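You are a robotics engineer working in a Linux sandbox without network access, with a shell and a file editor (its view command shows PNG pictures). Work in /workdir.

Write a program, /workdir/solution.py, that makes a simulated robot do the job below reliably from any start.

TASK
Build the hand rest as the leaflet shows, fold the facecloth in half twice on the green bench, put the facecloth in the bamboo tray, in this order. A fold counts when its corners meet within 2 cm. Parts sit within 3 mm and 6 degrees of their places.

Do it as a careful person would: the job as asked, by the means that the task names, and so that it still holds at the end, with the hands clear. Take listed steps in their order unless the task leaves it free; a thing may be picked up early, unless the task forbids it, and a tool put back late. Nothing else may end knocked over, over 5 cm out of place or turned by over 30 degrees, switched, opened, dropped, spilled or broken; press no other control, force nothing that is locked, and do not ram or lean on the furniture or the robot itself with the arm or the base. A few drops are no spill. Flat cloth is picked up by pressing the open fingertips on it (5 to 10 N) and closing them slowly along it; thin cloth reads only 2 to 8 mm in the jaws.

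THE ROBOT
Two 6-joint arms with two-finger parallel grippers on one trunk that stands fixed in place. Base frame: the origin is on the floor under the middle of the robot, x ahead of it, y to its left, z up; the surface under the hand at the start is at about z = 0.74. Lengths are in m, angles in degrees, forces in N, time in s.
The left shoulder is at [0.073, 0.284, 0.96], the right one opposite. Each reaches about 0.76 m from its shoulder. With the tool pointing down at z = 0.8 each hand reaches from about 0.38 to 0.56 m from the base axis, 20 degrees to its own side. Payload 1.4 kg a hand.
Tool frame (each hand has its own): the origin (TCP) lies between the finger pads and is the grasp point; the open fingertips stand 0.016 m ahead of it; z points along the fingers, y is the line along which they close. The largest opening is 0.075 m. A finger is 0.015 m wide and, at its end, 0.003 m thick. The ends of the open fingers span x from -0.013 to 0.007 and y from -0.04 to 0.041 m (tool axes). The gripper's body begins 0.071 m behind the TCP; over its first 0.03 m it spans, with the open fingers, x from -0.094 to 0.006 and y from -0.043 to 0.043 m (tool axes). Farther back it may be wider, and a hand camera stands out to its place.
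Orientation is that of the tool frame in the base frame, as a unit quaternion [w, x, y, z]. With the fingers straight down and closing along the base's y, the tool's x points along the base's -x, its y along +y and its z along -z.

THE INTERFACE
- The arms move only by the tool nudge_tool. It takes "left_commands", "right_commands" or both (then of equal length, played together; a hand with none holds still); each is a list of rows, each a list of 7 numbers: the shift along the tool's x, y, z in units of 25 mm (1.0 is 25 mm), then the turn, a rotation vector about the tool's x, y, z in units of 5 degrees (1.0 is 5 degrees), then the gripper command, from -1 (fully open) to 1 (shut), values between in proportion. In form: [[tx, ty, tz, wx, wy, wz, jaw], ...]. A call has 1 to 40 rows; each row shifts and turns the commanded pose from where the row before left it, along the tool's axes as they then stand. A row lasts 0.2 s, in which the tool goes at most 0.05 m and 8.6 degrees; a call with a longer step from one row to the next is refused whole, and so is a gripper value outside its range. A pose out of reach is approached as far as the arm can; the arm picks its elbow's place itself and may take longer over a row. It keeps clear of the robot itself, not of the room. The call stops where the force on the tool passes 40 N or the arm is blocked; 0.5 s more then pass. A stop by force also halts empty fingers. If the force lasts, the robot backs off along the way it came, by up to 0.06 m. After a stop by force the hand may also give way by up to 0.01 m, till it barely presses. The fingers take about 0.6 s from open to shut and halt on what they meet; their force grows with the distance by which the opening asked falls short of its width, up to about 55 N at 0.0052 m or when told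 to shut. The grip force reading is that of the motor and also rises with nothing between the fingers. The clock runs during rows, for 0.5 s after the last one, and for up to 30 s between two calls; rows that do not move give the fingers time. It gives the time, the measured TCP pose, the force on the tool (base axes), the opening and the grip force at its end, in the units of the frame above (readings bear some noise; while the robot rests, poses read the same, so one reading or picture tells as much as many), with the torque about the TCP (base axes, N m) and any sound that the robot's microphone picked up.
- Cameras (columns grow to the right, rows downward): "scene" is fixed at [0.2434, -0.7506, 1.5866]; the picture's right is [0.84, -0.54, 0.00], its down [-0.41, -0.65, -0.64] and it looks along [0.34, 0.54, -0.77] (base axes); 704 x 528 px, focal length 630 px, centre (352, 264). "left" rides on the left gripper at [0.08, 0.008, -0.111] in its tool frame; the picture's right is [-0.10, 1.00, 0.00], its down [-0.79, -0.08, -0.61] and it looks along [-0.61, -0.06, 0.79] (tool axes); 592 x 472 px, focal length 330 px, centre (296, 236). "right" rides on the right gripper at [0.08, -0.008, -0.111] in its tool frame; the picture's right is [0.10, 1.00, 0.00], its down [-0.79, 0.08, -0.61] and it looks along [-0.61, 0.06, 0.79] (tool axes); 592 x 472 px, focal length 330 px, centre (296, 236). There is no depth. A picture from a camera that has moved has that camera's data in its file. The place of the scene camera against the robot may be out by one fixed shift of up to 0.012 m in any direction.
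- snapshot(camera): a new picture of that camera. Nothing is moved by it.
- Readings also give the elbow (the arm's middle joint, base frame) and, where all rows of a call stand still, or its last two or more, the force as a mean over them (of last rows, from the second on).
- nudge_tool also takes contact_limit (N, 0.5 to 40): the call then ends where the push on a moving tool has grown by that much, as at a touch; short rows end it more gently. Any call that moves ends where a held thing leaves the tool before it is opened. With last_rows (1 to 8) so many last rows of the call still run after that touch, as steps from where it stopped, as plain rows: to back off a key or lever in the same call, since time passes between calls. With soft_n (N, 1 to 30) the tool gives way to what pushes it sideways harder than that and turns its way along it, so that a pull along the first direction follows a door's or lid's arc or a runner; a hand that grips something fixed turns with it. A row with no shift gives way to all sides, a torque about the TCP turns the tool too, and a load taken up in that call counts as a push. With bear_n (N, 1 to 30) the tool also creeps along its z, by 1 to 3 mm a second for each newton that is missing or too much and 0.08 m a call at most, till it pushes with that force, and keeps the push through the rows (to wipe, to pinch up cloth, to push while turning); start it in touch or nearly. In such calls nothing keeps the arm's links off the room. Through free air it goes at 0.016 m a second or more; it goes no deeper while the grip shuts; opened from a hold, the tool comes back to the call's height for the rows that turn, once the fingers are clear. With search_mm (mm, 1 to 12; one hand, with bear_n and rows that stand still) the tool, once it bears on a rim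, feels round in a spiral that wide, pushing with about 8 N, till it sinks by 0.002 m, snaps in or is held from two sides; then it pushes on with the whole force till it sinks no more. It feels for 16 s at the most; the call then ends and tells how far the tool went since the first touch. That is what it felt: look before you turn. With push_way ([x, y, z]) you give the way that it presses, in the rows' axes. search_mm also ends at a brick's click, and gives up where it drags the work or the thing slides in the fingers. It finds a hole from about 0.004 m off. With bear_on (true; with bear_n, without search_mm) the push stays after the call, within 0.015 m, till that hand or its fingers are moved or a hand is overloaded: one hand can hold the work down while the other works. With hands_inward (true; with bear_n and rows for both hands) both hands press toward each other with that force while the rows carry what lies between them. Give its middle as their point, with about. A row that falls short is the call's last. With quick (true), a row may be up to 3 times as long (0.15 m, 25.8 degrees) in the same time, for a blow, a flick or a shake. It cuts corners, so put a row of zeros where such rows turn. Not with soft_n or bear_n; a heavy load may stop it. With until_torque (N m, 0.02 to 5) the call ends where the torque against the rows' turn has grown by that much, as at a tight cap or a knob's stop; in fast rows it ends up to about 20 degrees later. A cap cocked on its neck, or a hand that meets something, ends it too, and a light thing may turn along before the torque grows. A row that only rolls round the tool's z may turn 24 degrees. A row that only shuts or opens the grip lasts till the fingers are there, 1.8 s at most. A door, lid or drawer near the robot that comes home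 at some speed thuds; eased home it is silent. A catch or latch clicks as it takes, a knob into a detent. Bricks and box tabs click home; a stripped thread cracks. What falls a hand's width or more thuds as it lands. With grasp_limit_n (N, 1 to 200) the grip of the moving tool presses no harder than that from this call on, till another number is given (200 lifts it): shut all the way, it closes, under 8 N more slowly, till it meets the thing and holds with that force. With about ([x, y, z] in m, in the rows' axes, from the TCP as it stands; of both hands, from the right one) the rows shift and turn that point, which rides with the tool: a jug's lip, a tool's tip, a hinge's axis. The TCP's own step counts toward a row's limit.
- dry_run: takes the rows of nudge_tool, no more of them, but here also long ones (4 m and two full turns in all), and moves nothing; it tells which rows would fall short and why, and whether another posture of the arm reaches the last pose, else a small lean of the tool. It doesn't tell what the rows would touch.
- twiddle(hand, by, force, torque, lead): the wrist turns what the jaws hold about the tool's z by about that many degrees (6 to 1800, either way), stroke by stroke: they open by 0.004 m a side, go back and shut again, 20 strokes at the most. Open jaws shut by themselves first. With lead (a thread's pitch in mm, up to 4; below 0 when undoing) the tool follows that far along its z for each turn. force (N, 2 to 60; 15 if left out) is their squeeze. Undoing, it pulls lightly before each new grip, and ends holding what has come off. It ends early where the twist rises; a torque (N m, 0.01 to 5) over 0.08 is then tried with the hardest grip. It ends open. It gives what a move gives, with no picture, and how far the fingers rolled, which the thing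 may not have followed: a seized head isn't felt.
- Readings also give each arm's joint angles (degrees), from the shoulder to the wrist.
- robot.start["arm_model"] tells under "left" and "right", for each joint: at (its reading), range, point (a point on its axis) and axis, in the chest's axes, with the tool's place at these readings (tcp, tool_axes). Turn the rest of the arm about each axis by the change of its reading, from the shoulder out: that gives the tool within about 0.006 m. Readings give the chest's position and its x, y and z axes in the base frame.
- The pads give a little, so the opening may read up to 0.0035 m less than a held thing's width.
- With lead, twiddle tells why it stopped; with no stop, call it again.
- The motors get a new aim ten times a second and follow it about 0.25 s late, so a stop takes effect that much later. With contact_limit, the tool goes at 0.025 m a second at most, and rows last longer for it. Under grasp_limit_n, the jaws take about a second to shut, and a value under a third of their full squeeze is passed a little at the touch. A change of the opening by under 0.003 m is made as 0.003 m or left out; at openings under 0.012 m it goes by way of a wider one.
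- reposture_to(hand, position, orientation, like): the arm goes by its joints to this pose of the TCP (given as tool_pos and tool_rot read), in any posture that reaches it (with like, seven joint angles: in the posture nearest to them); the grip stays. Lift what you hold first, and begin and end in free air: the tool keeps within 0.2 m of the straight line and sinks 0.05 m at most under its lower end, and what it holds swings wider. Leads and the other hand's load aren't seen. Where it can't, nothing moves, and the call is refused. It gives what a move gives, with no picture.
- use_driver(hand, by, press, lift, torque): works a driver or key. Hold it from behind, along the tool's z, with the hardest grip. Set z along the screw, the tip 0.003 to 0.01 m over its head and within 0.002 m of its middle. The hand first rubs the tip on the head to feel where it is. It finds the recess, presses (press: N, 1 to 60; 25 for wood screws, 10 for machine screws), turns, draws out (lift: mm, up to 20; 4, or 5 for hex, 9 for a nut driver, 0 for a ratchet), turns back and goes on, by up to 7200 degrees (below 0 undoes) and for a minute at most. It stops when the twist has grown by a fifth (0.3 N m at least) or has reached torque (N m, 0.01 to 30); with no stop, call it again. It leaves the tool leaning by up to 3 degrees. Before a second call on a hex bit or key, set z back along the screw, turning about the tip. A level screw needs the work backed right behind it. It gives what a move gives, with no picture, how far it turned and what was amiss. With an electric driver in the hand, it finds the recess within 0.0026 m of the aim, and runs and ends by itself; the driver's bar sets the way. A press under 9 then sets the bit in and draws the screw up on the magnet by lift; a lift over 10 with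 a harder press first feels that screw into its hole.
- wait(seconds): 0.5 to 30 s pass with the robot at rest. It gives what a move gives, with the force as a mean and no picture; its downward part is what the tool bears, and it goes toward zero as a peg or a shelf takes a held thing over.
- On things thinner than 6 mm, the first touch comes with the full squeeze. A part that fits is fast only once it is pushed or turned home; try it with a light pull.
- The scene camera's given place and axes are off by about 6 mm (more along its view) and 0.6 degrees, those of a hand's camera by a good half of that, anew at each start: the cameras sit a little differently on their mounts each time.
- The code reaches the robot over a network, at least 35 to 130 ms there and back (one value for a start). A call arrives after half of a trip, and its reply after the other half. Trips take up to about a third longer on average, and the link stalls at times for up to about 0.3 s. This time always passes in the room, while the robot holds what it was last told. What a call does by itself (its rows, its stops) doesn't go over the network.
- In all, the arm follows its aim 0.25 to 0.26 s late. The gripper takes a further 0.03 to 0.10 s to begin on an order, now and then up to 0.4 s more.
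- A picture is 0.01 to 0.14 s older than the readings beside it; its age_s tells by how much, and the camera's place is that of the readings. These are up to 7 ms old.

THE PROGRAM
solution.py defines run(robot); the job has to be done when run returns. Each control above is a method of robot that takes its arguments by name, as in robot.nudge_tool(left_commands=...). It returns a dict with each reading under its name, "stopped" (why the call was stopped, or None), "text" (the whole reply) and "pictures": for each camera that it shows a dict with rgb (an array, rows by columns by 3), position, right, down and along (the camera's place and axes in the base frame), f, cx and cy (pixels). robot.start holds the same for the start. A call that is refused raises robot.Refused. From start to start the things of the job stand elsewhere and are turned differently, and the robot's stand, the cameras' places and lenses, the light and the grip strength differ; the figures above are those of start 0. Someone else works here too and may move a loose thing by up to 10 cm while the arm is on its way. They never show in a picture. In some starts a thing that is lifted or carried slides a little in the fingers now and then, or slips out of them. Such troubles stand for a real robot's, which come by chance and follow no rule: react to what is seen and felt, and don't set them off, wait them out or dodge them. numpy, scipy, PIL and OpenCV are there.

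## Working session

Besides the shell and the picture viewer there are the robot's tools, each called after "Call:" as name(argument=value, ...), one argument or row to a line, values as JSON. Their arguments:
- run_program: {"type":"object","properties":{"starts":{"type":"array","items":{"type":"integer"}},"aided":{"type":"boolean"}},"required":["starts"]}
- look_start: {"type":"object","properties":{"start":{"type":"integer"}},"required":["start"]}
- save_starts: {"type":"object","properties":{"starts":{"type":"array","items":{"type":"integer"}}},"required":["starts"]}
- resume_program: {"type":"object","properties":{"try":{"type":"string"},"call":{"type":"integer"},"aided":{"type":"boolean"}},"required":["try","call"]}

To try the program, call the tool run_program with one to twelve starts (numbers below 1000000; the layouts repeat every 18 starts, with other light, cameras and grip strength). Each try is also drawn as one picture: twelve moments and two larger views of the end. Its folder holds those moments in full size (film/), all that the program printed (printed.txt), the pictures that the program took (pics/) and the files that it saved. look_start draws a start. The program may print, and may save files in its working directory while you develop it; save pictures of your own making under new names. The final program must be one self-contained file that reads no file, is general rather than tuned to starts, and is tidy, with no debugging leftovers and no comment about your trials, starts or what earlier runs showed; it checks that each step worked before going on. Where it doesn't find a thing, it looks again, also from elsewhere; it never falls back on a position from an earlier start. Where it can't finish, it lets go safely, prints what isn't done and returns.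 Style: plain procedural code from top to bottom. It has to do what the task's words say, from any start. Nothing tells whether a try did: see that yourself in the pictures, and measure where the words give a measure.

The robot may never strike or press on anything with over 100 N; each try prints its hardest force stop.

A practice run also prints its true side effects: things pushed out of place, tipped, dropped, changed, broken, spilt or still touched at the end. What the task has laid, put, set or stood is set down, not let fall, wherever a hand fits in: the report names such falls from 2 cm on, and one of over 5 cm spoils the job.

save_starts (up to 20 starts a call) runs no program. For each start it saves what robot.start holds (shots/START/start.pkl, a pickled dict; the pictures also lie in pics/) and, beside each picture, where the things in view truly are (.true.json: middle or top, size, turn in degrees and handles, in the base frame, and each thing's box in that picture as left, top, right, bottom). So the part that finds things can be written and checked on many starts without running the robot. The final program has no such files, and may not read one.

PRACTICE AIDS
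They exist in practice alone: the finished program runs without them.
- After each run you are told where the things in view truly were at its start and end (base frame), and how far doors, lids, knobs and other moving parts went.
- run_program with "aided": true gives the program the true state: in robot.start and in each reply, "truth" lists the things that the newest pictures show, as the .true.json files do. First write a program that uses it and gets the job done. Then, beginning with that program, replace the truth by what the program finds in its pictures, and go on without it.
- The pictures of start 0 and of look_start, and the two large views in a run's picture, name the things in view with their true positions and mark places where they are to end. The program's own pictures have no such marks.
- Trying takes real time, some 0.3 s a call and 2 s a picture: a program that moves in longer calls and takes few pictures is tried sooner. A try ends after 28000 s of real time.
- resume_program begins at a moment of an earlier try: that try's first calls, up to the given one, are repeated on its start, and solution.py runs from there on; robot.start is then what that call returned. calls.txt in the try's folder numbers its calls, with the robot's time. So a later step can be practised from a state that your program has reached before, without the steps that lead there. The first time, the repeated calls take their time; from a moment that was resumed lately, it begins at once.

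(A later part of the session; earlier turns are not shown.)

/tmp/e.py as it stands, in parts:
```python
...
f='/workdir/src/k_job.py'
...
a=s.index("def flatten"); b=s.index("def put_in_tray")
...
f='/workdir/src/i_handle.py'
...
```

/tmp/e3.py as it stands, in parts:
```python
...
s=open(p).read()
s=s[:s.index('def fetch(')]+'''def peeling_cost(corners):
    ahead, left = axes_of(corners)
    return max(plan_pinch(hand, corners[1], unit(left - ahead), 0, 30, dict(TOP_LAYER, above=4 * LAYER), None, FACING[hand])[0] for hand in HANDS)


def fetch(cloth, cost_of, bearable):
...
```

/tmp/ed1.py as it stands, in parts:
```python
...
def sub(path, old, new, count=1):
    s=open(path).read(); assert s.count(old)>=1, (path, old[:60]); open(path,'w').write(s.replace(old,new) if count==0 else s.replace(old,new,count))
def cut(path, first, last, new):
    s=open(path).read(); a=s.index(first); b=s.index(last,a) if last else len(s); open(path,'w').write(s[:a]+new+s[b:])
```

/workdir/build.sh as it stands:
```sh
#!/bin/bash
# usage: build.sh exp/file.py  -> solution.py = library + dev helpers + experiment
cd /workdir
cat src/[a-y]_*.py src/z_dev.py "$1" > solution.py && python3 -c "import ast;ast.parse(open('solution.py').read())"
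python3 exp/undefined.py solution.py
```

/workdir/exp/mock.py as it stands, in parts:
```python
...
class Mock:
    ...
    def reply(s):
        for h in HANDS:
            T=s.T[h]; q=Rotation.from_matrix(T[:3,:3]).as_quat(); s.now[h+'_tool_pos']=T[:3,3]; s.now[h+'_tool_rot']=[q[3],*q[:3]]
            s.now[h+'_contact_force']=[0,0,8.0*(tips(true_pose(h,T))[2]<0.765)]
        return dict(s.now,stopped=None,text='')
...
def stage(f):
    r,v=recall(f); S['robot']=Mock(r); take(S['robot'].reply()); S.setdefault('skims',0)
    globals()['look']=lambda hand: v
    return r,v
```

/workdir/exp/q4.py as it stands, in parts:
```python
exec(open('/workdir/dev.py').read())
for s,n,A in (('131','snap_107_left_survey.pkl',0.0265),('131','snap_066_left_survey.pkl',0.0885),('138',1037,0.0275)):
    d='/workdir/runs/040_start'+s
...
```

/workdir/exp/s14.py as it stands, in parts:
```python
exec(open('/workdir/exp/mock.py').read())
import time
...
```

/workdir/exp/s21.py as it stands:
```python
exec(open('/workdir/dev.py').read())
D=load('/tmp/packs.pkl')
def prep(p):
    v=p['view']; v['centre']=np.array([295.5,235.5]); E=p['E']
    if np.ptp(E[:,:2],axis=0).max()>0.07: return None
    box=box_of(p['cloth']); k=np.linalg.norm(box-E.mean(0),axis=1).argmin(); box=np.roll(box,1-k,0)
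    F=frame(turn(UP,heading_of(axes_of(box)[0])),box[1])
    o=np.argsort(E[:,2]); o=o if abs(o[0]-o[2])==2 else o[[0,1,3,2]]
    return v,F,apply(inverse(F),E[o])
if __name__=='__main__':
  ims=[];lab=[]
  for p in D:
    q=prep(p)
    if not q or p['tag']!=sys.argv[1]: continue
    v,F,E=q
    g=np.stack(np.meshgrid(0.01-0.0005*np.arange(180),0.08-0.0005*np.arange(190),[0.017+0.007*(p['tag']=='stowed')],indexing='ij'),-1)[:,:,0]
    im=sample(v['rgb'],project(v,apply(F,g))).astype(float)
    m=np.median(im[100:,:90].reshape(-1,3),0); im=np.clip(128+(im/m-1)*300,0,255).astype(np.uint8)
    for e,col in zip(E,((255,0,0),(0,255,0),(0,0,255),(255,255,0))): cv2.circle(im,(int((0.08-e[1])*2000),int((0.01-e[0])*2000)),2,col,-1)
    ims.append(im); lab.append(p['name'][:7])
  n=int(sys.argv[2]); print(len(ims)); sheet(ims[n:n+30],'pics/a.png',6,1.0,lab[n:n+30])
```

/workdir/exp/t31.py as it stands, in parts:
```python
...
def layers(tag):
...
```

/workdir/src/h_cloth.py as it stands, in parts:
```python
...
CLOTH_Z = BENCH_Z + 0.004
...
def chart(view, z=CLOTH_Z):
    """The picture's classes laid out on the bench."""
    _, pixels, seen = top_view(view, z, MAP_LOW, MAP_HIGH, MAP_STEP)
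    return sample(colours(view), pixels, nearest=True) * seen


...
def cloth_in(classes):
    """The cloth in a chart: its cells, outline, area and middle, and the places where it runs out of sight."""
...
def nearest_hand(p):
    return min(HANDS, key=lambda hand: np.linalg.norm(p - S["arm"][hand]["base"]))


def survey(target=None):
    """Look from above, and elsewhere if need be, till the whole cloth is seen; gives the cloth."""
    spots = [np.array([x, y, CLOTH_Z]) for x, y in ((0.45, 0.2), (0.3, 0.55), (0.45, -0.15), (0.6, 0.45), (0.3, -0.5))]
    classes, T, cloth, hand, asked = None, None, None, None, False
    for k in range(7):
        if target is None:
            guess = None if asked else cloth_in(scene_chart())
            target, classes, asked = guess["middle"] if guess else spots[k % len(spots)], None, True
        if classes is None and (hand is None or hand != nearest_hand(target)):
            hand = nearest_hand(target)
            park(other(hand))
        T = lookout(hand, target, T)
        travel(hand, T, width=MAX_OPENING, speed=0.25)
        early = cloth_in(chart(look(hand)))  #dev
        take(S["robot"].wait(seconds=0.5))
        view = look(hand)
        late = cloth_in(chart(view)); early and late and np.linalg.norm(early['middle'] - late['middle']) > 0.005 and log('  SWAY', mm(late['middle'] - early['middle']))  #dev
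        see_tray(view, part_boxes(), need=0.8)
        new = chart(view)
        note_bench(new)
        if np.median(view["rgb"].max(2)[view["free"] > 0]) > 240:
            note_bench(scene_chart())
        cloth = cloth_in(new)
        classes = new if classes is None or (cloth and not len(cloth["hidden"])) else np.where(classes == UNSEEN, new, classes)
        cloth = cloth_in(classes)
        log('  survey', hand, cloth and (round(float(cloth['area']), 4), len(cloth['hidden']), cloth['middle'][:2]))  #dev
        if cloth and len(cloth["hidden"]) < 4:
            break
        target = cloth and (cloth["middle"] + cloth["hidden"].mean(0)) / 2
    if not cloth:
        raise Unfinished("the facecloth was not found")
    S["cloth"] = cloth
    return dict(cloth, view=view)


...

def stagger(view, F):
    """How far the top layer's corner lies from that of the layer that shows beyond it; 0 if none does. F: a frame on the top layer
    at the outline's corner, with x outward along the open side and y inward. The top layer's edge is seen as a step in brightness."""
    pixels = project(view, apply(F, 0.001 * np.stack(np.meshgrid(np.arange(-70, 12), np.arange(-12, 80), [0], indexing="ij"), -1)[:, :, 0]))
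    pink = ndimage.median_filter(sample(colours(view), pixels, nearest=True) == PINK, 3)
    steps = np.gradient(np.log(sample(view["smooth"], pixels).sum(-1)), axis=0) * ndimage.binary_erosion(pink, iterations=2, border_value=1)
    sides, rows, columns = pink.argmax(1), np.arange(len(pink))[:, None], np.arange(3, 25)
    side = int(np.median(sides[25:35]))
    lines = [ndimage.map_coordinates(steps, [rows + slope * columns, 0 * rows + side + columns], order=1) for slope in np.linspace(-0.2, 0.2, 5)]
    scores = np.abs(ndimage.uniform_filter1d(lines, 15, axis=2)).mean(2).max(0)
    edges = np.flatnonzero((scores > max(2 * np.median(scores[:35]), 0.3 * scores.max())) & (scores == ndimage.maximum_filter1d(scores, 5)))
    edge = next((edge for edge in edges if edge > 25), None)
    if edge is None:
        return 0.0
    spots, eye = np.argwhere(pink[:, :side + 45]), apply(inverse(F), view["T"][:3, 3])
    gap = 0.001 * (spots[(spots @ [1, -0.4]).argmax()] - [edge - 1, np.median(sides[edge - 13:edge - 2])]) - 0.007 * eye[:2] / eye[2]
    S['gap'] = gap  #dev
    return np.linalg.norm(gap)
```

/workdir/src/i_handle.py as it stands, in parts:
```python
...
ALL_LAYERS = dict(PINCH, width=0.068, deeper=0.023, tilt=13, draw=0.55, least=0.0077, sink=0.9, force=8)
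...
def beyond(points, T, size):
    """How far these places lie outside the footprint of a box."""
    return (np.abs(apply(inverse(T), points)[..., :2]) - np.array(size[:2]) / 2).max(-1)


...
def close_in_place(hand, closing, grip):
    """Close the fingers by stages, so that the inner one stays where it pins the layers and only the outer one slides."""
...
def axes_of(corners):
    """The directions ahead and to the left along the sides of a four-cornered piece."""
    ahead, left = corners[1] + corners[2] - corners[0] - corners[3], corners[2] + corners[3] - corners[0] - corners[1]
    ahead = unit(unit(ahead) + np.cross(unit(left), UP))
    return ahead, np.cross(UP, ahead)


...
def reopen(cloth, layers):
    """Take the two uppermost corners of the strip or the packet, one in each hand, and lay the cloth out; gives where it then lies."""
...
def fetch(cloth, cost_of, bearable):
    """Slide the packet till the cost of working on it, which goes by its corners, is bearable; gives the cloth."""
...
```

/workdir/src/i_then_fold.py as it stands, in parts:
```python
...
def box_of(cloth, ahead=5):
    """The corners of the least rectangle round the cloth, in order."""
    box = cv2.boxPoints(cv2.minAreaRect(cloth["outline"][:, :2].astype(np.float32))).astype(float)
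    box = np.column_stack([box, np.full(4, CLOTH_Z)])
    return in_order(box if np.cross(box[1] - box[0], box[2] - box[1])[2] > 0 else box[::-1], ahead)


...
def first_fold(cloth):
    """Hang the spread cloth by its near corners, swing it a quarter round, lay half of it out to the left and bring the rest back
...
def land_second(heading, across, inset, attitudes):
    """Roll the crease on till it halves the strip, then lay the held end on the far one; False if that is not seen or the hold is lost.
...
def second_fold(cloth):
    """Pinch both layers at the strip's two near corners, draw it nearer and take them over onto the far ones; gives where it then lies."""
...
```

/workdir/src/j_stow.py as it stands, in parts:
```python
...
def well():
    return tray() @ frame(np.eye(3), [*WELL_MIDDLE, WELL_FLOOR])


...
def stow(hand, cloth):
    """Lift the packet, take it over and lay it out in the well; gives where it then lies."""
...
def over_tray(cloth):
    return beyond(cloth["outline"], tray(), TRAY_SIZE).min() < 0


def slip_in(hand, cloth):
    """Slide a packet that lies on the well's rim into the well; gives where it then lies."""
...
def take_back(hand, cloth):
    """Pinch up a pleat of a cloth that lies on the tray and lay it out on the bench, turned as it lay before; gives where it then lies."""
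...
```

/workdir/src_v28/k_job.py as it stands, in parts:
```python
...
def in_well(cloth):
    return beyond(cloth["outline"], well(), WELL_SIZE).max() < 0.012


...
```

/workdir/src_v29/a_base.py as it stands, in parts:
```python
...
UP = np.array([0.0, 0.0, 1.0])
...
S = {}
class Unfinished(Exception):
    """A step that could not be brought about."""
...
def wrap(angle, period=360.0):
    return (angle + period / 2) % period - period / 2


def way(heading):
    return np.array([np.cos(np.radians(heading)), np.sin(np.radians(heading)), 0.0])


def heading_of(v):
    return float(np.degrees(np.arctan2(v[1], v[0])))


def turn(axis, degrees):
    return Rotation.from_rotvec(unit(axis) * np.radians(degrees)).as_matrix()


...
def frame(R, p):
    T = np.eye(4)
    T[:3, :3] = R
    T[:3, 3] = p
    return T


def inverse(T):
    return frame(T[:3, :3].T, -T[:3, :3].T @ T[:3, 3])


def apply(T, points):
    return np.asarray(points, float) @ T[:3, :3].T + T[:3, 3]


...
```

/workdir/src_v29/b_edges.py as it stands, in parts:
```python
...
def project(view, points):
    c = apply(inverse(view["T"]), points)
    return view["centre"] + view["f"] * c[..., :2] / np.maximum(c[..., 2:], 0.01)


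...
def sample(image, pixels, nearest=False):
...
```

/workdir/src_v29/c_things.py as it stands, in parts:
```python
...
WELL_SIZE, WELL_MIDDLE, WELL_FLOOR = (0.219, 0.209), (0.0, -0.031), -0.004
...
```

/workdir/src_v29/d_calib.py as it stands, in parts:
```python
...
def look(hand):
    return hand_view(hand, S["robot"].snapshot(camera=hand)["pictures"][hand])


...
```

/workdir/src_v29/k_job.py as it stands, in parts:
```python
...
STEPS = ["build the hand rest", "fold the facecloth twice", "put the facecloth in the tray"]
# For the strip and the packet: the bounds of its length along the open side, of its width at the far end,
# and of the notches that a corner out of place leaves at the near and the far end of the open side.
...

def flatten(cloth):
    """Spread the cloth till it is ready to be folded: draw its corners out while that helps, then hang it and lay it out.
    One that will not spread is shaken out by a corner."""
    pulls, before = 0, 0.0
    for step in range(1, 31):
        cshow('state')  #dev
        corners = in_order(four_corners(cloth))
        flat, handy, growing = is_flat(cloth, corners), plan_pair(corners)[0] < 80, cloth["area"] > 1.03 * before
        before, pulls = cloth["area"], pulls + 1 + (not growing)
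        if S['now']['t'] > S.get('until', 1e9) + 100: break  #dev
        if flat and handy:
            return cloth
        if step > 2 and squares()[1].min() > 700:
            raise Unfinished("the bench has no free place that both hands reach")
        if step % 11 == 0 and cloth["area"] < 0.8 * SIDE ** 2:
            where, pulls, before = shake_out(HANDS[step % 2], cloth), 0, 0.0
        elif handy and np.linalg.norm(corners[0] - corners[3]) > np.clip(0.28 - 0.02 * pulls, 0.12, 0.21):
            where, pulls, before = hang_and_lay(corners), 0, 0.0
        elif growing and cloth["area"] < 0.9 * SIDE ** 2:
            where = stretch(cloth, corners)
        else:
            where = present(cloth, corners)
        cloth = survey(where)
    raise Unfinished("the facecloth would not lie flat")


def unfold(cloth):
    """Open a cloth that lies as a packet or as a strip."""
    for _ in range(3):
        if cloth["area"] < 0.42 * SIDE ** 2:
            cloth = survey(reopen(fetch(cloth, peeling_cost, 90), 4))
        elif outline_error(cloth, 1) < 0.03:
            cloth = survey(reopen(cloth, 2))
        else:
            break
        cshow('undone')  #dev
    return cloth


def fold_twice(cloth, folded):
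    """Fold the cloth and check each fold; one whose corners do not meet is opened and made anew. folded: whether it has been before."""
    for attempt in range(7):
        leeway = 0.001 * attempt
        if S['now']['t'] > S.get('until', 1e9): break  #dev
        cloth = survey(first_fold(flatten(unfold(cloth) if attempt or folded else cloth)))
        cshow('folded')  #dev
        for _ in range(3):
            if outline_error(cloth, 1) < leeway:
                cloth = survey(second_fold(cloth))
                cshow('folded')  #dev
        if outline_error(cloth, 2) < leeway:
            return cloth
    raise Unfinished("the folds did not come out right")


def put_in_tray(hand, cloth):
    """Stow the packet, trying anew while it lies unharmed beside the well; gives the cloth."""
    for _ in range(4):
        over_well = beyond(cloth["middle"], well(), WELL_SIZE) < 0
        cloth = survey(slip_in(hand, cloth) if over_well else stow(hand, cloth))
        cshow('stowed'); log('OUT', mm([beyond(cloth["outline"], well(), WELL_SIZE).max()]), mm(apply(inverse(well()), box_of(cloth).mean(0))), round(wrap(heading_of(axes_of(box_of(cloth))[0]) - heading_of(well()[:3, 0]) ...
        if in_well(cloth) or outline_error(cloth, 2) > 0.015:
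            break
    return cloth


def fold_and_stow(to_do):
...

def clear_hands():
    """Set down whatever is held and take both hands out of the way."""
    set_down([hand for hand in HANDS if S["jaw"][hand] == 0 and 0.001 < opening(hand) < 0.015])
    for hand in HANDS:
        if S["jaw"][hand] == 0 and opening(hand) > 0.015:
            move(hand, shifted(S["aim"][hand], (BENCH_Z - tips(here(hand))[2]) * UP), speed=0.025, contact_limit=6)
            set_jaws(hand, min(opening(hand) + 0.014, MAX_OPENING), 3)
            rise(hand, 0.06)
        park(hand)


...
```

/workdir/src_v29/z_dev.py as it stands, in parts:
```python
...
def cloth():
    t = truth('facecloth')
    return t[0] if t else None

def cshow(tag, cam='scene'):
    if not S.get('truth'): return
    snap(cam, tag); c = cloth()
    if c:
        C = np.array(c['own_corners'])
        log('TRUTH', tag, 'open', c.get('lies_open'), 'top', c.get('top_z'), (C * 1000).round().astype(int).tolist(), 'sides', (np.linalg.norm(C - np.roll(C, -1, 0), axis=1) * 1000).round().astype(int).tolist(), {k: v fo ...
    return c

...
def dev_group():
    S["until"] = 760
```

```bash
cd /workdir && python3 - <<'E'
exec(open('/tmp/ed1.py').read())
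cut('src/k_job.py','# For the strip and the packet: the bounds','def flatten(cloth):','''# The bounds that the cloth keeps in each state when its corners meet: its length along the open side, its width at the far end,
# the notches at the near and the far end of the open side, and the stagger of the upper layers. Then the height of its top.
BOUNDS = dict(strip=np.array([[0.304, 0.318], [0.141, 0.153], [0, 0.016], [0, 0.0145], [0, 0.021]]),
              packet=np.array([[0.151, 0.166], [0.146, 0.165], [0, 0.013], [0, 0.02], [0.005, 0.0195]]),
              stowed=np.array([[0.145, 0.178], [0.14, 0.177], [0, 0.025], [0, 0.03], [0.008, 0.0215]]))
TOPS = dict(strip=0.007, packet=0.017, stowed=0.024)


def misfits(cloth, state):
    """By how much each measure of the cloth is out of bounds; the last is that of the stagger, the others are those of the outline."""
    corners = box_of(cloth, S["laid"]) if state == "stowed" else box_of(cloth)
    ahead, left = axes_of(corners)
    x, y = ((cloth["outline"] - corners[0]) @ axis for axis in (ahead, left))
    corner, outward = (corners[0], -ahead) if state == "strip" else (corners[1], ahead)

    def span(along, across, first):
        slices = [along[np.abs(across - at) < 0.002] for at in first + np.arange(0, 0.031, 0.0025)]
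        return np.mean([np.ptp(part) if len(part) else 0.0 for part in slices])
    sizes = np.array([span(x, y, 0.018), span(y, x, x.max() - 0.055), *np.linalg.norm(cloth["outline"] - corners[:2, None], axis=2).min(1),
                      stagger(cloth["view"], frame(np.column_stack([outward, left, UP]), corner + TOPS[state] * UP))])
    low, high = BOUNDS[state].T
    log('FIT', state, mm(sizes[:3]), mm(sizes[3:]), mm([x.max(), y.max()]), 'gap', mm(S.pop('gap', [0, 0])))  #dev
    return np.array([x.max() - high[0] - 0.005, y.max() - high[1] - 0.006, *np.maximum(low - sizes, sizes - high)])


def outline_error(cloth, state):
    return misfits(cloth, state)[:-1].max()


''')
E
cat > exp/s23.py <<'E'
exec(open('/workdir/exp/s21.py').read())
S.update(built={}, loose=[]); part_boxes=lambda: []
mm=lambda x:(np.array(x)*1000).round().astype(int)
for p in D:
    E=p['E']; v=p['view']; v['centre']=np.array([295.5,235.5])
    c=dict(p['cloth'],view=v)
    if sys.argv[1]=='strip':
        if np.ptp(E[:,:2],axis=0).max()<0.2: continue
        o=np.argsort(E[:,0]); near,far=o[:2],o[2:]
        near=near[np.argsort(E[near,2])]; far=far[np.argsort(E[far,2])]
        R=turn(UP,-heading_of(E[far[0]]-E[near[0]]))
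        log=lambda *a: print(p['name'],'near',mm(R@(E[near[1]]-E[near[0]]))[:2],'far',mm(R@(E[far[1]]-E[far[0]]))[:2],*a[2:])
        misfits(c,'strip'); continue
    q=prep(p)
    if not q or p['tag']!=sys.argv[1]: continue
    v,F,E=q; S['laid']=heading_of(F[:3,0])
    log=lambda *a: print(p['name'],*[mm(e-E[0])[:2] for e in E[1:]],'s',mm(np.linalg.norm((E-np.roll(E,1,0))[:,:2],axis=1).max()),*a[2:])
    misfits(c,'stowed')
E
./build.sh exp/none.py; python3 exp/s23.py stowed | tail -22;  python3 exp/s23.py strip | tail -45
```

```text
Traceback (most recent call last):
  File "/workdir/exp/s23.py", line 1, in <module>
    exec(open('/workdir/exp/s21.py').read())
    ~~~~^^^^^^^^^^^^^^^^^^^^^^^^^^^^^^^^^^^^
  File "<string>", line 21, in <module>
IndexError: list index out of range
Traceback (most recent call last):
  File "/workdir/exp/s23.py", line 1, in <module>
    exec(open('/workdir/exp/s21.py').read())
    ~~~~^^^^^^^^^^^^^^^^^^^^^^^^^^^^^^^^^^^^
  File "<string>", line 21, in <module>
IndexError: list index out of range
```

```bash
cd /workdir && sed -i '1i __name__="x"' exp/s23.py; python3 exp/s23.py stowed | tail -22;  python3 exp/s23.py strip | tail -45
```

```text
040_130 stow [-45  -8] [-3 -3] [ 6 13] s 46 [181 159  13] [12 22] [185 165] gap [11 19]
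040_135 stow [17  3] [27  6] [20  2] s 20 [158 138   9] [9 8] [166 159] gap [7 4]
041_145 stow [23  1] [  2 -29] [6 4] s 36 [151 175  15] [21  0] [160 179] gap [0 0]
041_145 stow [23  1] [  2 -29] [6 4] s 36 [151 175  15] [21  0] [160 180] gap [0 0]
041_145 stow [23  1] [  2 -29] [6 4] s 36 [151 175  14] [21  0] [159 180] gap [0 0]
041_145 stow [23  1] [  2 -29] [6 4] s 36 [151 176  15] [20  0] [159 180] gap [0 0]
041_147 stow [  8 -47] [ 29 -74] [ 41 -51] s 66 [121 135  15] [31  0] [146 180] gap [0 0]
041_148 stow [-24  42] [ -4 -36] [ 25 -18] s 80 [113 158  51] [18  0] [154 188] gap [0 0]
041_150 stow [ 38 -10] [ 18 -23] [ -3 -11] s 39 [148 158  21] [24 40] [160 180] gap [29 28]
041_151 stow [15  6] [16  6] [ -5 -13] s 28 [161 162  10] [16 32] [166 167] gap [25 20]
041_157 stow [24  5] [25  4] [19 -8] s 24 [161 163  13] [ 8 17] [168 170] gap [ 9 14]
066_180 stow [16  3] [24 -1] [ 10 -10] s 17 [164 157  11] [13 19] [169 161] gap [15 12]
066_180 stow [16  2] [24 -2] [ 10 -11] s 17 [165 158  11] [11 19] [169 161] gap [15 11]
066_181 stow [11 -4] [19  4] [ -3 -24] s 35 [169 159  10] [23 36] [178 163] gap [24 27]
066_182 stow [ 3 -3] [15  5] [-11 -14] s 32 [171 157  18] [21 33] [175 161] gap [25 22]
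066_183 stow [14 -2] [24  1] [  5 -20] s 29 [170 164  15] [18 29] [173 168] gap [20 21]
066_184 stow [10 -3] [20 -2] [ -3 -21] s 30 [169 158  13] [14 28] [175 161] gap [23 16]
066_185 stow [16  0] [ 19 -10] [ -2 -21] s 24 [171 154  15] [16 31] [175 159] gap [26 18]
066_187 stow [-15  -5] [-14 -12] [ 8 -5] s 22 [169 156  13] [ 8 24] [172 160] gap [22  8]
066_188 stow [-17   5] [ -6 -13] [10  2] s 22 [162 160  10] [16 24] [168 165] gap [15 19]
066_192 stow [18 -6] [ 23 -13] [  9 -31] s 32 [164 161  13] [12 26] [167 173] gap [15 21]
040_141 fold near [-12 -15] far [11 10] [313 145   5] [14 13] [315 152] gap [13  4]
040_141 fold near [12 -4] far [ 7 -2] [302 143   6] [ 9 12] [305 152] gap [11  6]
041_144 fold near [23 -5] far [14  6] [311 146   9] [ 5 26] [314 152] gap [25  7]
041_144 fold near [20 -5] far [16  7] [247 146  11] [ 4 20] [307 151] gap [19  5]
041_144 stow near [ 80 102] far [22 32] [ 54 219  39] [74 42] [142 310] gap [30 29]
041_145 fold near [23  5] far [13  4] [314  84   3] [17 24] [319 151] gap [24  3]
041_145 fold near [12 -5] far [4 0] [302 123   6] [ 4 13] [307 152] gap [11  7]
041_147 fold near [12  5] far [12  8] [312 144   7] [10 11] [319 151] gap [11 -1]
041_148 fold near [ 17 -15] far [5 3] [293 143  15] [10 23] [304 153] gap [16 16]
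041_148 fold near [10  5] far [ 7 -4] [297 142   6] [ 6 10] [302 150] gap [9 3]
041_150 fold near [14 -1] far [7 3] [265 143   7] [ 4 16] [305 149] gap [16  4]
041_151 fold near [15 -3] far [10  5] [317 148   9] [ 4 18] [320 153] gap [16  7]
041_151 fold near [12 -5] far [12  1] [314 151   9] [ 5 39] [317 154] gap [38  7]
041_152 fold near [18 -4] far [13  1] [309 147   8] [ 3 19] [314 149] gap [18  6]
041_157 fold near [16 -5] far [7 4] [259 118  10] [49 17] [304 151] gap [16  6]
041_158 fold near [13 -5] far [  1 -33] [303 153  18] [ 7 17] [308 157] gap [15  6]
041_158 fold near [15 -3] far [14 -1] [314 146   8] [ 6 19] [317 151] gap [17  9]
041_160 fold near [15 -2] far [13  0] [292 148   4] [ 4 14] [313 150] gap [14  1]
042_163 fold near [8 1] far [ 7 -1] [304 144   8] [ 5 10] [311 150] gap [10  3]
042_168 fold near [14 -2] far [13 -7] [310 147  11] [ 2 13] [313 151] gap [13  3]
042_169 fold near [21 -6] far [10  9] [313 145   8] [ 6 26] [316 148] gap [25  9]
042_170 fold near [17  1] far [11  3] [311 147   4] [ 5 18] [315 149] gap [18  1]
042_175 fold near [ 16 -23] far [ 6 -1] [261 118  14] [49 27] [304 150] gap [12 24]
042_176 fold near [-16   5] far [16  3] [310 148   5] [ 5 17] [316 151] gap [17  3]
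042_178 fold near [12 -8] far [6 4] [270 147  10] [ 4 12] [310 151] gap [10  7]
042_186 fold near [-14   9] far [ 9 -2] [310 147  12] [ 4 17] [312 151] gap [15  9]
042_188 fold near [23 -6] far [17  2] [308 141   7] [ 8 23] [311 153] gap [22  7]
042_193 fold near [14 -5] far [12  1] [265 139   9] [31 15] [302 151] gap [13  7]
042_194 fold near [14  2] far [10  3] [310 149   5] [ 4 16] [317 152] gap [16 -2]
042_196 fold near [15 -7] far [12  1] [293 146  10] [ 5 16] [310 152] gap [15  6]
066_180 fold near [15 -2] far [6 5] [305 147   4] [ 5 14] [309 151] gap [14  1]
066_181 fold near [5 6] far [ 3 -2] [301 145   6] [ 5 10] [305 151] gap [9 4]
066_182 fold near [12  4] far [10  6] [308 146   7] [ 8 15] [313 151] gap [15  1]
066_183 fold near [13  0] far [9 3] [311 149  10] [ 4 13] [314 153] gap [13  1]
066_184 fold near [15 -6] far [13  4] [306 145   8] [ 6 18] [312 153] gap [16  7]
066_184 fold near [8 6] far [6 1] [298 145   7] [11 14] [301 153] gap [13  4]
066_185 fold near [11 -4] far [11  1] [308 122   7] [ 5 14] [312 147] gap [12  6]
066_187 fold near [ 28 -12] far [ 16 -14] [308 139  18] [ 8 31] [311 149] gap [27 16]
066_187 fold near [20  3] far [17  5] [291 141  37] [4 0] [313 144] gap [0 0]
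066_188 fold near [4 8] far [-14 -38] [291 158  16] [8 5] [301 164] gap [5 0]
066_188 fold near [16  1] far [16  0] [315 146   6] [ 1 18] [321 149] gap [18  3]
066_191 fold near [24 -3] far [11  3] [313 107   4] [ 4 23] [320 152] gap [23  3]
066_191 fold near [7 3] far [  0 -11] [300 150   9] [8 8] [312 154] gap [8 1]
066_192 fold near [20  0] far [17  3] [314 146   4] [ 4 21] [318 152] gap [21  1]
066_194 fold near [12 -6] far [ 8 -5] [273 147  15] [ 6 19] [313 152] gap [13 14]
```

```bash
cd /workdir && for s in 185 191 194; do grep -E "FIT 1|survey" runs/066_start$s/log.txt | grep -B2 "FIT 1" | head -8; done; grep -B3 "TRUTH folded" runs/042_start178/log.txt | cut -c1-150 | head; grep "FIT" runs/042_start178/log.txt
```

```text
[ 460.2]   survey left (0.0447, 28, array([0.455 , 0.2385]))
[ 469.0]   survey left (0.0455, 0, array([0.4524, 0.2378]))
[ 469.0] FIT 1 [307.1 147.7   9.1] [5.5] [310.  152.6]
[ 536.6]   survey left (0.0251, 0, array([0.4404, 0.2291]))
[ 536.6] FIT 1 [160.9 158.    7.6] [6.5] [164.4 161.2]
[ 536.6] FIT 1 [160.9 158.    7.6] [6.5] [164.4 161.2]
[ 468.2]   survey left (0.046, 17, array([0.46  , 0.2578]))
[ 476.8]   survey left (0.0463, 0, array([0.4587, 0.2574]))
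[ 476.8] FIT 1 [313.3 147.9   8.1] [3.6] [320.1 152.7]
[ 542.6]   survey left (0.0256, 0, array([0.4428, 0.2789]))
[ 542.6] FIT 1 [157.3 169.    5.6] [25.] [162.5 172.5]
[ 542.6] FIT 1 [157.3 169.    5.6] [25.] [162.5 172.5]
--
[ 636.4]   survey left (0.0847, 91, array([0.4382, 0.198 ]))
[ 380.9]   survey left (0.046, 14, array([0.4386, 0.0801]))
[ 389.6]   survey left (0.0461, 0, array([0.4384, 0.0801]))
[ 389.6] FIT 1 [304.7 148.3  13.3] [7.7] [313.6 153.2]
[ 455.2]   survey left (0.0247, 0, array([0.4631, 0.0756]))
[ 455.2] FIT 1 [155.4 156.9  10.5] [4.4] [159.5 161.2]
[ 455.2] FIT 1 [155.4 156.9  10.5] [4.4] [159.5 161.2]
[ 306.9] TRUTH opened open 0.52 top 0.755 [[605, 28, 751], [315, 12, 747], [303, 20, 743], [599, 24, 743]] sides [290, 15, 296, 11] 
[ 319.3]   survey left (0.0449, 24, array([0.4657, 0.0934]))
[ 328.0]   survey left (0.0454, 0, array([0.4642, 0.0933]))
[ 328.0] TRUTH folded open 0.52 top 0.755 [[605, 28, 751], [315, 12, 747], [303, 20, 743], [599, 24, 743]] sides [290, 15, 296, 11] 
--
[ 377.5] TRUTH over open 0.27 top 0.784 [[548, 30, 752], [516, 23, 772], [514, 38, 767], [542, 26, 743]] sides [38, 16, 39, 12] 
[ 379.5] TRUTH opened open 0.27 top 0.775 [[551, 31, 750], [546, 26, 764], [532, 32, 761], [545, 27, 743]] sides [16, 16, 23, 10] 
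[ 392.5]   survey left (0.0254, 0, array([0.4855, 0.0903]))
[ 392.5] TRUTH folded open 0.28 top 0.774 [[553, 32, 749], [549, 26, 763], [534, 28, 760], [548, 28, 743]] sides [16, 15, 22, 9] 
[ 328.0] FIT 1 [305.7 146.5  11.2] [5.5] [309.4 152.8]
[ 392.5] FIT 1 [160.5 156.6   9.2] [7.] [165.7 161.9]
[ 392.5] FIT 1 [160.5 156.6   9.2] [7.] [165.7 161.9]
[ 392.5] FIT 2 [160.5 156.6   9.2] [7.] [165.7 161.9]
[ 392.5] FIT 2 [160.5 156.6   9.2] [7.] [165.7 161.9]
[ 451.4] FIT 2 [153.4 147.4  18.8] [12.8] [164.8 157.3]
[ 504.6] FIT 2 [144.7 147.   17.1] [19.8] [160.7 162. ]
[ 555.6] FIT 2 [139.1 146.8  19.3] [23.2] [160.6 162.6]
```

```bash
cd /workdir && python3 exp/m8.py 066; grep -n "def sample" -A14 src/b_edges.py; grep -n "def top_view" -A12 src/*.py; grep -n "def project" -A8 src/*.py
```

```text
180 48@261 p:60 p:71 H:91 H:100 F1:53[13,16]@542 F2:28[14,23]@614 *:28
181 43@171 p:56 p:66 H:64 H**:99 F1:52[8,13]@450 F2:27[20,29]@514 s*:28
182 51@177 p:62 p:64 p:63 s:66 H:100 F1:51[14,17]@452 F2:28[25,27]@527 s*:27
183 45@223 p:59 p:61 p:60 *H:51 p:72 H:100 F1:51[12,14]@564 F2:28[22,24]@650 *:28
184 48@192 p:61 p:70 p:71 H:80 H:100 F1:53[15,16]@540 R2(2.5)(2.3):100@631 F1:53[9,13]@722 F2:28[32,33]@792 s:28
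185 49@184 p:60 p:66 H:76 H:100 F1:52[12,13]@469 F2:28[18,20]@536 s*:28
187 50@175 p:60 p:60 s:57 s:68 H:89 H:100 F1:51[21,35]@498 R2(!40.0)(2.3)(!75.0)(!75.0):63@576 H:72 p:74 s:69 s:76 H:100 F1:53[21,22]@866 F2:28[23,25]@949 *:28
188 **:47 p:62 p:70 H:75 H:96 H:97 F1:52[9,41]@575 R2(!39.8)(4.3)(3.4):100@675 F1:52[19,25]@747 F2:28[20,25]@820 s:26
189 47@230 p:59 p:59 p:60 H:69 p:69 s:67 s:69 p:75 p:75 s:73 K(!39.8)(!40.0)(2.5)*:27@650 p:37 p:49 H:80 H:100 X the facecloth 
191 *:48 p:57 p:71 H:76 H:96 F1:52[13,25]@476 F2:28[34,41]@542 sR4(3.6)(2.1):99@645 F1:52[9,14]@715 F2:30[33,51]@792 X the folds did 
192 *:48 p:62 p:73 H:79 H:100 F1:53[19,21]@485 F2:28[18,19]@571 *:28
194 48@214 p:62 H:100 F1:51[18,23]@389 F2:28[20,22]@455 *:28 R4(!74.9)(!74.9)(!74.9)(!74.9):32@597 R4(!74.9)(!74.9)(!74.9)(!74.9):32@617 R4(!74.9)(!74.9)(!74.9)(!74.9):32@637 p:33 s:32 s:34 H:52 H:100 X the facecloth 
42:def sample(image, pixels, nearest=False):
43-    pixels = np.asarray(pixels, np.float32)
44-    flat = pixels.reshape(-1, 2)
45-    padded = np.zeros((-(-max(len(flat), 1) // 1024) * 1024, 2), np.float32)
46-    padded[:len(flat)] = np.clip(flat, -3000, 3000)
47-    out = cv2.remap(image, padded.reshape(-1, 1024, 2), None, cv2.INTER_NEAREST if nearest else cv2.INTER_LINEAR,
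48-                    borderMode=cv2.BORDER_CONSTANT if nearest else cv2.BORDER_REPLICATE)
49-    return out.reshape((-1,) + image.shape[2:])[:len(flat)].reshape(pixels.shape[:-1] + image.shape[2:])
50-
51-
52-# ---------------------------------------------------------------- fitting shapes to edges
53-
54-SCALES = (7, 5, 3.5, 2.5, 1.5, 1.0)
55-
56-
src/b_edges.py:212:def top_view(view, z, low, high, step):
src/b_edges.py-213-    """The picture laid out on the level plane at height z (rows along x, columns along y), and what of it is seen."""
src/b_edges.py-214-    grid = np.stack(np.meshgrid(np.arange(low[0], high[0], step), np.arange(low[1], high[1], step), [z], indexing="ij"), -1)[:, :, 0]
src/b_edges.py-215-    pixels, rays = project(view, grid), grid - view["T"][:3, 3]
src/b_edges.py-216-    steep = (rays @ view["T"][:3, 2] > 0.02) & (-rays[..., 2] > 0.4 * np.linalg.norm(rays, axis=2))
src/b_edges.py-217-    return grid, pixels, (sample(view["free"], pixels, nearest=True) > 0) & steep
src/b_edges.py:30:def project(view, points):
src/b_edges.py-31-    c = apply(inverse(view["T"]), points)
src/b_edges.py-32-    return view["centre"] + view["f"] * c[..., :2] / np.maximum(c[..., 2:], 0.01)
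src/b_edges.py-33-
src/b_edges.py-34-
src/b_edges.py-35-def on_plane(view, pixels, z):
src/b_edges.py-36-    """Where the rays through these pixels meet the level plane at height z."""
src/b_edges.py-37-    d = (np.asarray(pixels, float) - view["centre"]) / view["f"]
src/b_edges.py-38-    rays = np.concatenate([d, np.ones_like(d[..., :1])], -1) @ view["T"][:3, :3].T
```

```bash
cd /workdir && python3 - <<'E'
exec(open('/tmp/ed1.py').read())
h='src/h_cloth.py'
sub(h,'classes, T, cloth, hand, asked = None, None, None, None, False','classes, T, cloth, hand, asked, views = None, None, None, None, False, []')
sub(h,'''        early = cloth_in(chart(look(hand)))  #dev
''','')
sub(h,'''        late = cloth_in(chart(view)); early and late and np.linalg.norm(early['middle'] - late['middle']) > 0.005 and log('  SWAY', mm(late['middle'] - early['middle']))  #dev
''','''        views.append(view)
''')
sub(h,'return dict(cloth, view=view)','return dict(cloth, views=views)')
sub(h,'def stagger(view, F):','def stagger(views, F):')
sub(h,'''    pixels = project(view, apply(F, 0.001 * np.stack(np.meshgrid(np.arange(-70, 12), np.arange(-12, 80), [0], indexing="ij"), -1)[:, :, 0]))
''','''    grid = apply(F, 0.001 * np.stack(np.meshgrid(np.arange(-70, 12), np.arange(-12, 80), [0], indexing="ij"), -1)[:, :, 0])
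    view = max(views, key=lambda view: sample(view["free"], project(view, grid), nearest=True).mean())
    pixels = project(view, grid)
''')
k='src/k_job.py'
sub(k,'stagger(cloth["view"], ','stagger(cloth["views"], ')
cut(k,'def unfold(cloth):','def clear_hands():','''def unfold(cloth):
    """Open a cloth that lies as a packet or as a strip."""
    for _ in range(3):
        before = cloth["area"]
        if outline_error(cloth, "packet") < 0.025:
            cloth = survey(reopen(fetch(cloth, peeling_cost, 90), 4))
        elif outline_error(cloth, "strip") < 0.03:
            cloth = survey(reopen(cloth, 2))
        cshow('undone')  #dev
        if cloth["area"] < 1.05 * before:
            break
    return cloth


def meets(cloth, state):
    """Whether the cloth's corners meet. The leeway for errors of sight grows with the time spent on getting them to."""
    leeway = 0.004 * max(0, S["now"]["t"] - PATIENCE / 2) / PATIENCE
    if S.get('lax'): return outline_error(cloth, state) < S['lax']  #dev
    return misfits(cloth, state).max() < leeway


def fold_twice(cloth, folded):
    """Fold the cloth and check each fold; one whose corners do not meet is opened and made anew. folded: whether it has been before."""
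    for attempt in range(8):
        if S['now']['t'] > S.get('until', 1e9): break  #dev
        cloth = survey(first_fold(flatten(unfold(cloth) if attempt or folded else cloth)))
        cshow('folded')  #dev
        for _ in range(3):
            if meets(cloth, "strip"):
                cloth = survey(second_fold(cloth))
                cshow('folded')  #dev
        if meets(cloth, "packet"):
            return cloth
    raise Unfinished("the folds did not come out right")


def put_in_tray(hand, cloth):
    """Stow the packet, trying anew while it lies unharmed beside the well; gives the cloth."""
    for _ in range(4):
        over_well = beyond(cloth["middle"], well(), WELL_SIZE) < 0
        cloth = survey(slip_in(hand, cloth) if over_well else stow(hand, cloth))
        cshow('stowed'); log('OUT', mm([beyond(cloth["outline"], well(), WELL_SIZE).max()]), mm(apply(inverse(well()), box_of(cloth).mean(0))), round(wrap(heading_of(axes_of(box_of(cloth))[0]) - heading_of(well()[:3, 0]), 90)), round(S['laid']))  #dev
        if in_well(cloth) or outline_error(cloth, "stowed" if over_tray(cloth) else "packet") > 0.01:
            break
    return cloth


def fold_and_stow(to_do):
    """Fold the cloth and put it in the well; if its corners have parted on the way, take it out and begin again while there is time."""
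    hand, cloth = nearest_hand(well()[:3, 3]), survey()
    for attempt in range(4):
        for _ in range(3 if attempt else 0):
            if over_tray(cloth):
                cloth = survey(take_back(hand, cloth))
                cshow('undone')  #dev
        to_do[:] = STEPS[1:]
        cloth = fold_twice(cloth, attempt > 0)
        to_do[:] = STEPS[2:]
        cloth = put_in_tray(hand, cloth)
        if in_well(cloth) and meets(cloth, "stowed"):
            return
        if S['now']['t'] > S.get('until', 1e9): break  #dev
        if in_well(cloth) and S["now"]["t"] > PATIENCE:
            break
    raise Unfinished("the facecloth lies in the well, but its corners seem to have parted" if in_well(cloth) else "the facecloth is not in the well")


''')
sub(k,'TOPS = dict(strip=0.007, packet=0.017, stowed=0.024)\n','''TOPS = dict(strip=0.007, packet=0.017, stowed=0.024)
# The time after which a cloth that lies in the well is not taken out again.
PATIENCE = 1200
''')
sub('src/z_dev.py','S["until"] = 760','S["until"] = 640; S["lax"] = 0.004')
E
sed -i 's/c=dict(p\[.cloth.\],view=v)/c=dict(p["cloth"],views=[v])/' exp/s23.py
./build.sh exp/none.py; python3 exp/s23.py stowed | tail -3; ls exp/ | tr '\n' ' '; ls -t exp | head -20
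```

```text
066_187 stow [-15  -5] [-14 -12] [ 8 -5] s 22 [169 156  13] [ 8 24] [172 160] gap [22  8]
066_188 stow [-17   5] [ -6 -13] [10  2] s 22 [162 160  10] [16 24] [168 165] gap [15 19]
066_192 stow [18 -6] [ 23 -13] [  9 -31] s 32 [164 161  13] [12 26] [167 173] gap [15 21]
agg15.py ba.py c1.py c2.py calib.py calib2.py col.py common.py dims.py dims2.py e1.py e10.py e11.py e12.py e13.py e14.py e15.py e16.py e17.py e18.py e19.py e2.py e20.py e21.py e22.py e23.py e3.py e4.py e5.py e6.py e7.py e8.py e9.py f1.py f10.py f2.py f3.py f4.py f5.py f6.py f7.py f8.py f9.py finger.py k30.py k31.py k32.py k33.py k34.py k35.py k36.py k37.py k38.py k39.py k40.py k41.py k42.py k43.py k44.py k45.py k46.py k47.py k48.py k49.py k50.py k51.py k52.py k53.py k54.py k55.py k56.py k57.py k58.py k59.py k60.py k61.py k62.py l1.sh l2.sh lay.py layout0.pkl layout1.pkl layout10.pkl layout11.pkl layout12.pkl layout13.pkl layout14.pkl layout15.pkl layout16.pkl layout17.pkl layout2.pkl layout3.pkl layout4.pkl layout5.pkl layout6.pkl layout7.pkl layout8.pkl layout9.pkl lens.py m1.pkl m1.py m2.py m3.py m4.py m5.py m6.py m7.py m8.py m9.py mock.py n1.py n2.py n3.py n4.py n5.py n6.py n7.py n8.py none.py o1.py o2.py o3.py o4.py o5.py o6.py o7.py o8.py o9.py p1.py p2.py packets.pkl q1.py q2.py q3.py q4.py q5.py q6.py q7.py q8.py q9.py queue.txt r1.py r2.py s1.py s10.py s11.py s12.py s13.py s14.py s15.py s16.py s17.py s18.py s19.py s2.py s20.py s21.py s22.py s23.py s3.py s4.py s5.py s6.py s7.py s8.py s9.py states.pkl t1.py t10.py t11.py t12.py t13.py t14.py t15.py t16.py t17.py t18.py t19.py t2.py t20.py t21.py t22.py t23.py t24.py t25.py t26.py t27.py t28.py t29.py t3.py t30.py t31.py t4.py t5.py t6.py t7.py t8.py t9.py trayfits.pkl undefined.py v1.py v10.py v11.py v12.py v13.py v14.py v15.py v16.py v17.py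 v2.py v3.py v4.py v5.py v6.py v7.py v8.py v9.py s23.py
s22.py
s21.py
s20.py
s19.py
queue.txt
t31.py
s18.py
s17.py
s16.py
s15.py
undefined.py
s14.py
s10.py
t30.py
s13.py
t28.py
s12.py
t29.py
t27.py
```

```bash
cd /workdir && ls runs/066_start180 | grep -E "snap" | sed 's/snap_//; s/.pkl//' | tail -42 | tr '\n' ' '; cat dev.py
```

```text
085_scene_over 086_right_landing 087_scene_opened 088_left_survey 089_left_survey 090_scene_folded 091_right_hover 092_left_hover 093_scene_pinched 094_right_second_fold 095_scene_laid 096_right_see_crease 097_left_crease 098_right_see_crease 099_left_crease 100_scene_low 101_right_see_crease 102_left_crease 103_scene_over 104_right_landing 105_scene_opened 106_left_survey 107_left_survey 108_scene_folded 109_right_tray_view 110_right_hover 111_scene_pinched 112_right_pinched 113_right_take_packet 114_scene_raised 115_scene_hang 116_scene_laid 117_right_held 118_scene_opened 119_right_survey 120_right_survey 121_scene_stowed 122_right_survey 123_right_survey 124_scene_stowed 125_right_tray_view 126_scene_end import glob, pickle, json, sys, os
src=''.join(open(f).read() for f in sorted(glob.glob('/workdir/src/[a-y]_*.py')))
exec(compile(src,'lib','exec'))
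np.set_printoptions(precision=4, suppress=True, linewidth=200)
def load(f): return pickle.load(open(f,'rb'))
def start(s): return load(f'/workdir/shots/{s}/start.pkl')
class _R: pass
_r=_R(); _r.start=start(0); begin(_r); start_filter(_r.start)
def sheet(ims, path, cols=3, scale=1.0, labels=None):
    h=max(i.shape[0] for i in ims); w=max(i.shape[1] for i in ims)
    rows=(len(ims)+cols-1)//cols
    M=np.zeros((rows*h,cols*w,3),np.uint8)
    for k,i in enumerate(ims):
        if i.ndim==2: i=np.dstack([i]*3)
        M[(k//cols)*h:(k//cols)*h+i.shape[0],(k%cols)*w:(k%cols)*w+i.shape[1]]=i
        if labels: cv2.putText(M,str(labels[k]),((k%cols)*w+4,(k//cols)*h+int(14/scale)),cv2.FONT_HERSHEY_SIMPLEX,0.45/scale,(255,255,0),max(1,int(1/scale)))
    if scale!=1: M=cv2.resize(M,None,fx=scale,fy=scale,interpolation=cv2.INTER_AREA if scale<1 else cv2.INTER_CUBIC)
    cv2.imwrite(path,M[...,::-1])
def tframe(t): return frame(turn(UP,t['yaw']), t['centre'])
def things(r,name): return [t for t in r['truth'] if t['name']==name and 'centre' in t]
def rview(r):
    S['now']=r['now']
    return view_of(r['pic']) if r['cam']=='scene' else hand_view(r['cam'],r['pic'])
def restart(s):
    st=start(s) if isinstance(s,int) else s
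    _r.start=st; begin(_r); start_filter(st)
def draw(v, items, k=2, rows=None, mask=False):
    im=cv2.resize(v['rgb'],None,fx=k,fy=k,interpolation=cv2.INTER_CUBIC)
    if mask:
        cs,_=cv2.findContours(cv2.resize(v['free'],None,fx=k,fy=k,interpolation=cv2.INTER_NEAREST),cv2.RETR_LIST,cv2.CHAIN_APPROX_NONE); cv2.drawContours(im,cs,-1,(255,0,255),1)
    for it in items:
        X,u,a,b=seen_edges(v,it[0],it[1],it[2] if len(it)>2 else [])
        for q in u: cv2.circle(im,tuple(np.round(((q+0.5)*k-0.5)*16).astype(int)),int(16*max(1,k/2)),it[3] if len(it)>3 else (0,60,255),-1,cv2.LINE_AA,4)
    return im[:int(rows*k)] if rows else im
NAME={'brass leg':'leg','walnut bridge':'bridge','wrist cushion':'cushion'}
def calls(d):
    out=[]
    with open(d+'/calls.pkl','rb') as f:
        try:
            while True: out.append(pickle.load(f))
        except EOFError: return out
def recall(f):
    """restore the program's state at a snapshot and give the view"""
    r=load(f); S['fingers seen']=dict(left=True,right=True); S.update(r['S']); S['truth']=r['truth']
    if isinstance(S.get('built'),list): S['built']=dict(enumerate(S['built']))
    return r,rview(r)
def log(*a): pass
def mm(x): return (np.array(x)*[1000,1000,1000,57.3,57.3,57.3][:len(x)]).round(1)
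def in_tray(k): return []
def off_truth(*a): return ''
def show(*a): pass
S.update(loose=[],glimpsed=[],mistaken=[],built={},bamboo={})
```

```bash
cd /workdir && cat > exp/k63.py <<'E'
exec(open('/workdir/exp/mock.py').read())
import traceback
Mock.wait=lambda s,**k: s.reply()
Mock.reposture_to=lambda s,hand,position,orientation,**k: (s.T.__setitem__(hand,frame(Rotation.from_quat([*orientation[1:],orientation[0]]).as_matrix(),position)), s.reply())[1]
def tryit(name,f):
    print('==',name)
    try: print('->',str(f())[:150])
    except Exception: print(traceback.format_exc()[-600:])
d='/workdir/runs/066_start180/snap_'
r,v=stage(d+'096_right_see_crease.pkl')
tryit('land',lambda: land_second(5,np.array([0,0.11,0]),0.02,dict(left=(-85,35),right=(95,30))))
r,v=stage(d+'089_left_survey.pkl')
c=survey(np.array([0.45,0.2,CLOTH_Z])); tryit('meets',lambda: meets(c,'strip'))
tryit('second',lambda: second_fold(c))
r,v=stage(d+'107_left_survey.pkl'); S['laid']=0
c=survey(np.array([0.45,0.2,CLOTH_Z])); tryit('meets',lambda: meets(c,'packet'))
r,v=stage(d+'110_right_hover.pkl'); overview=lambda h: None
tryit('stow',lambda: stow('right',c))
tryit('close',lambda: close_in_place('right',way(90),ALL_LAYERS))
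r,v=stage(d+'120_right_survey.pkl'); S['laid']=-30
c=survey(well()[:3,3]); tryit('meets',lambda: (meets(c,'stowed'),in_well(c)))
E
python3 exp/k63.py 2>&1 | cut -c1-160 | tail -60
```

```text
== land
  crease z 70 far 101/-1 rear 85/-4 D 182 side 29/-3 0.0053 0.005
  crease z 66 far 63/-2 rear 124/-4 D 182 side 19/-3 0.0035 0.0035
  crease z 36 far 43/-4 rear 142/-4 D 180 side 16/-3 0.0035 0.0035
  miss [([0.0, -0.0, -0.0], 0.0035), ([-0.0, 0.0, -0.0], 0.0035)]
-> True
  survey left (0.0454, 0, array([0.4592, 0.057 ]))
== meets
FIT strip [306.8 148.    4.5] [ 4.1 13.5] [309.5 150.7] gap [13.5  1.2]
-> True
== second
  seize right 31 [2.5 3.8]
  touched right [ -0.1  -0.1 -29.9] 8.0
  shut right [ 19.9   1.  -32.7] [0, 0, np.float64(8.0)] 0.0035
  seize left 26 [ 6.  -1.7]
  touched left [ -0.4   0.3 -31.2] 8.0
  shut left [ 19.7   1.4 -34.5] [0, 0, np.float64(8.0)] 0.0035
  drag 0.06 0.254 [  3.2 106.6   0. ] [25, 30] inset [23.1] (np.float64(0.022366173250676056), np.float64(-0.8537585553735318))
  crease z 70 far 131/1 rear 176/-1 D 314 side 23/0 0.0035 0.0035
  crease z 66 far 63/1 rear 243/-1 D 314 side 22/0 0.0035 0.0035
  crease z 36 far 45/1 rear 261/-1 D 314 side 21/0 0.0035 0.0035
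  miss [([0.0, -0.0, 0.0], 0.0035), ([-0.0, 0.0, 0.0], 0.0035)]
-> [0.513  0.0635 0.744 ]
  survey left (0.0251, 0, array([0.5059, 0.0566]))
== meets
FIT packet [159.7 158.4   8.8] [11.7 14.3] [164.  160.6] gap [13.3  5.4]
-> True
== stow
  stow right [485, 17, 85, 43] [-92.  25.  15.]
  fetch 10
  hold [-15.] 0 [-14.5] -3
  seize right 10 30
  touched right [ -0.2  -0.1 -30. ] 8.0
   stage 60 [-5.5  5.  -2. ] [0, 0, np.float64(8.0)] 0.060166666666666674 15.1
   stage 52 [ 0.  -0.  -4.7] [0, 0, np.float64(8.0)] 0.05233333333333334 15.1
   stage 45 [ 0.   0.  -7.3] [0, 0, np.float64(8.0)] 0.044500000000000005 15.1
   stage 37 [ 0.  -0.  -9.9] [0, 0, np.float64(8.0)] 0.036666666666666674 15.1
   stage 29 [  0.   -0.  -12.5] [0, 0, np.float64(8.0)] 0.028833333333333343 15.1
   stage 21 [  0.    0.  -15.1] [0, 0, np.float64(8.0)] 0.021 15.1
  shut right [-15.4  21.5 -41.5] [0, 0, np.float64(8.0)] 0.0035
-> [0.5059 0.0566 0.744 ]
== close
   stage 60 [-0.9  6.4  2.3] [0, 0, np.float64(0.0)] 0.060166666666666674 14.7
   stage 52 [0.  0.  1.3] [0, 0, np.float64(0.0)] 0.05233333333333334 14.7
   stage 45 [ 0.  -0.   0.3] [0, 0, np.float64(0.0)] 0.044500000000000005 14.7
   stage 37 [-0.   0.  -0.7] [0, 0, np.float64(0.0)] 0.036666666666666674 14.7
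   stage 29 [ 0.   0.  -1.7] [0, 0, np.float64(0.0)] 0.028833333333333343 14.7
   stage 21 [ 0.   0.  -2.7] [0, 0, np.float64(0.0)] 0.021 14.7
-> None
  survey right (0.0255, 0, array([ 0.4764, -0.3607]))
== meets
FIT stowed [158.2 157.3   9.9] [17.1 24.3] [161.7 169.4] gap [23.7  5.2]
-> (np.False_, np.False_)
```

```bash
cd /workdir && cp -r src src_v30 && ./build.sh exp/none.py
```

```text
(no output)
```

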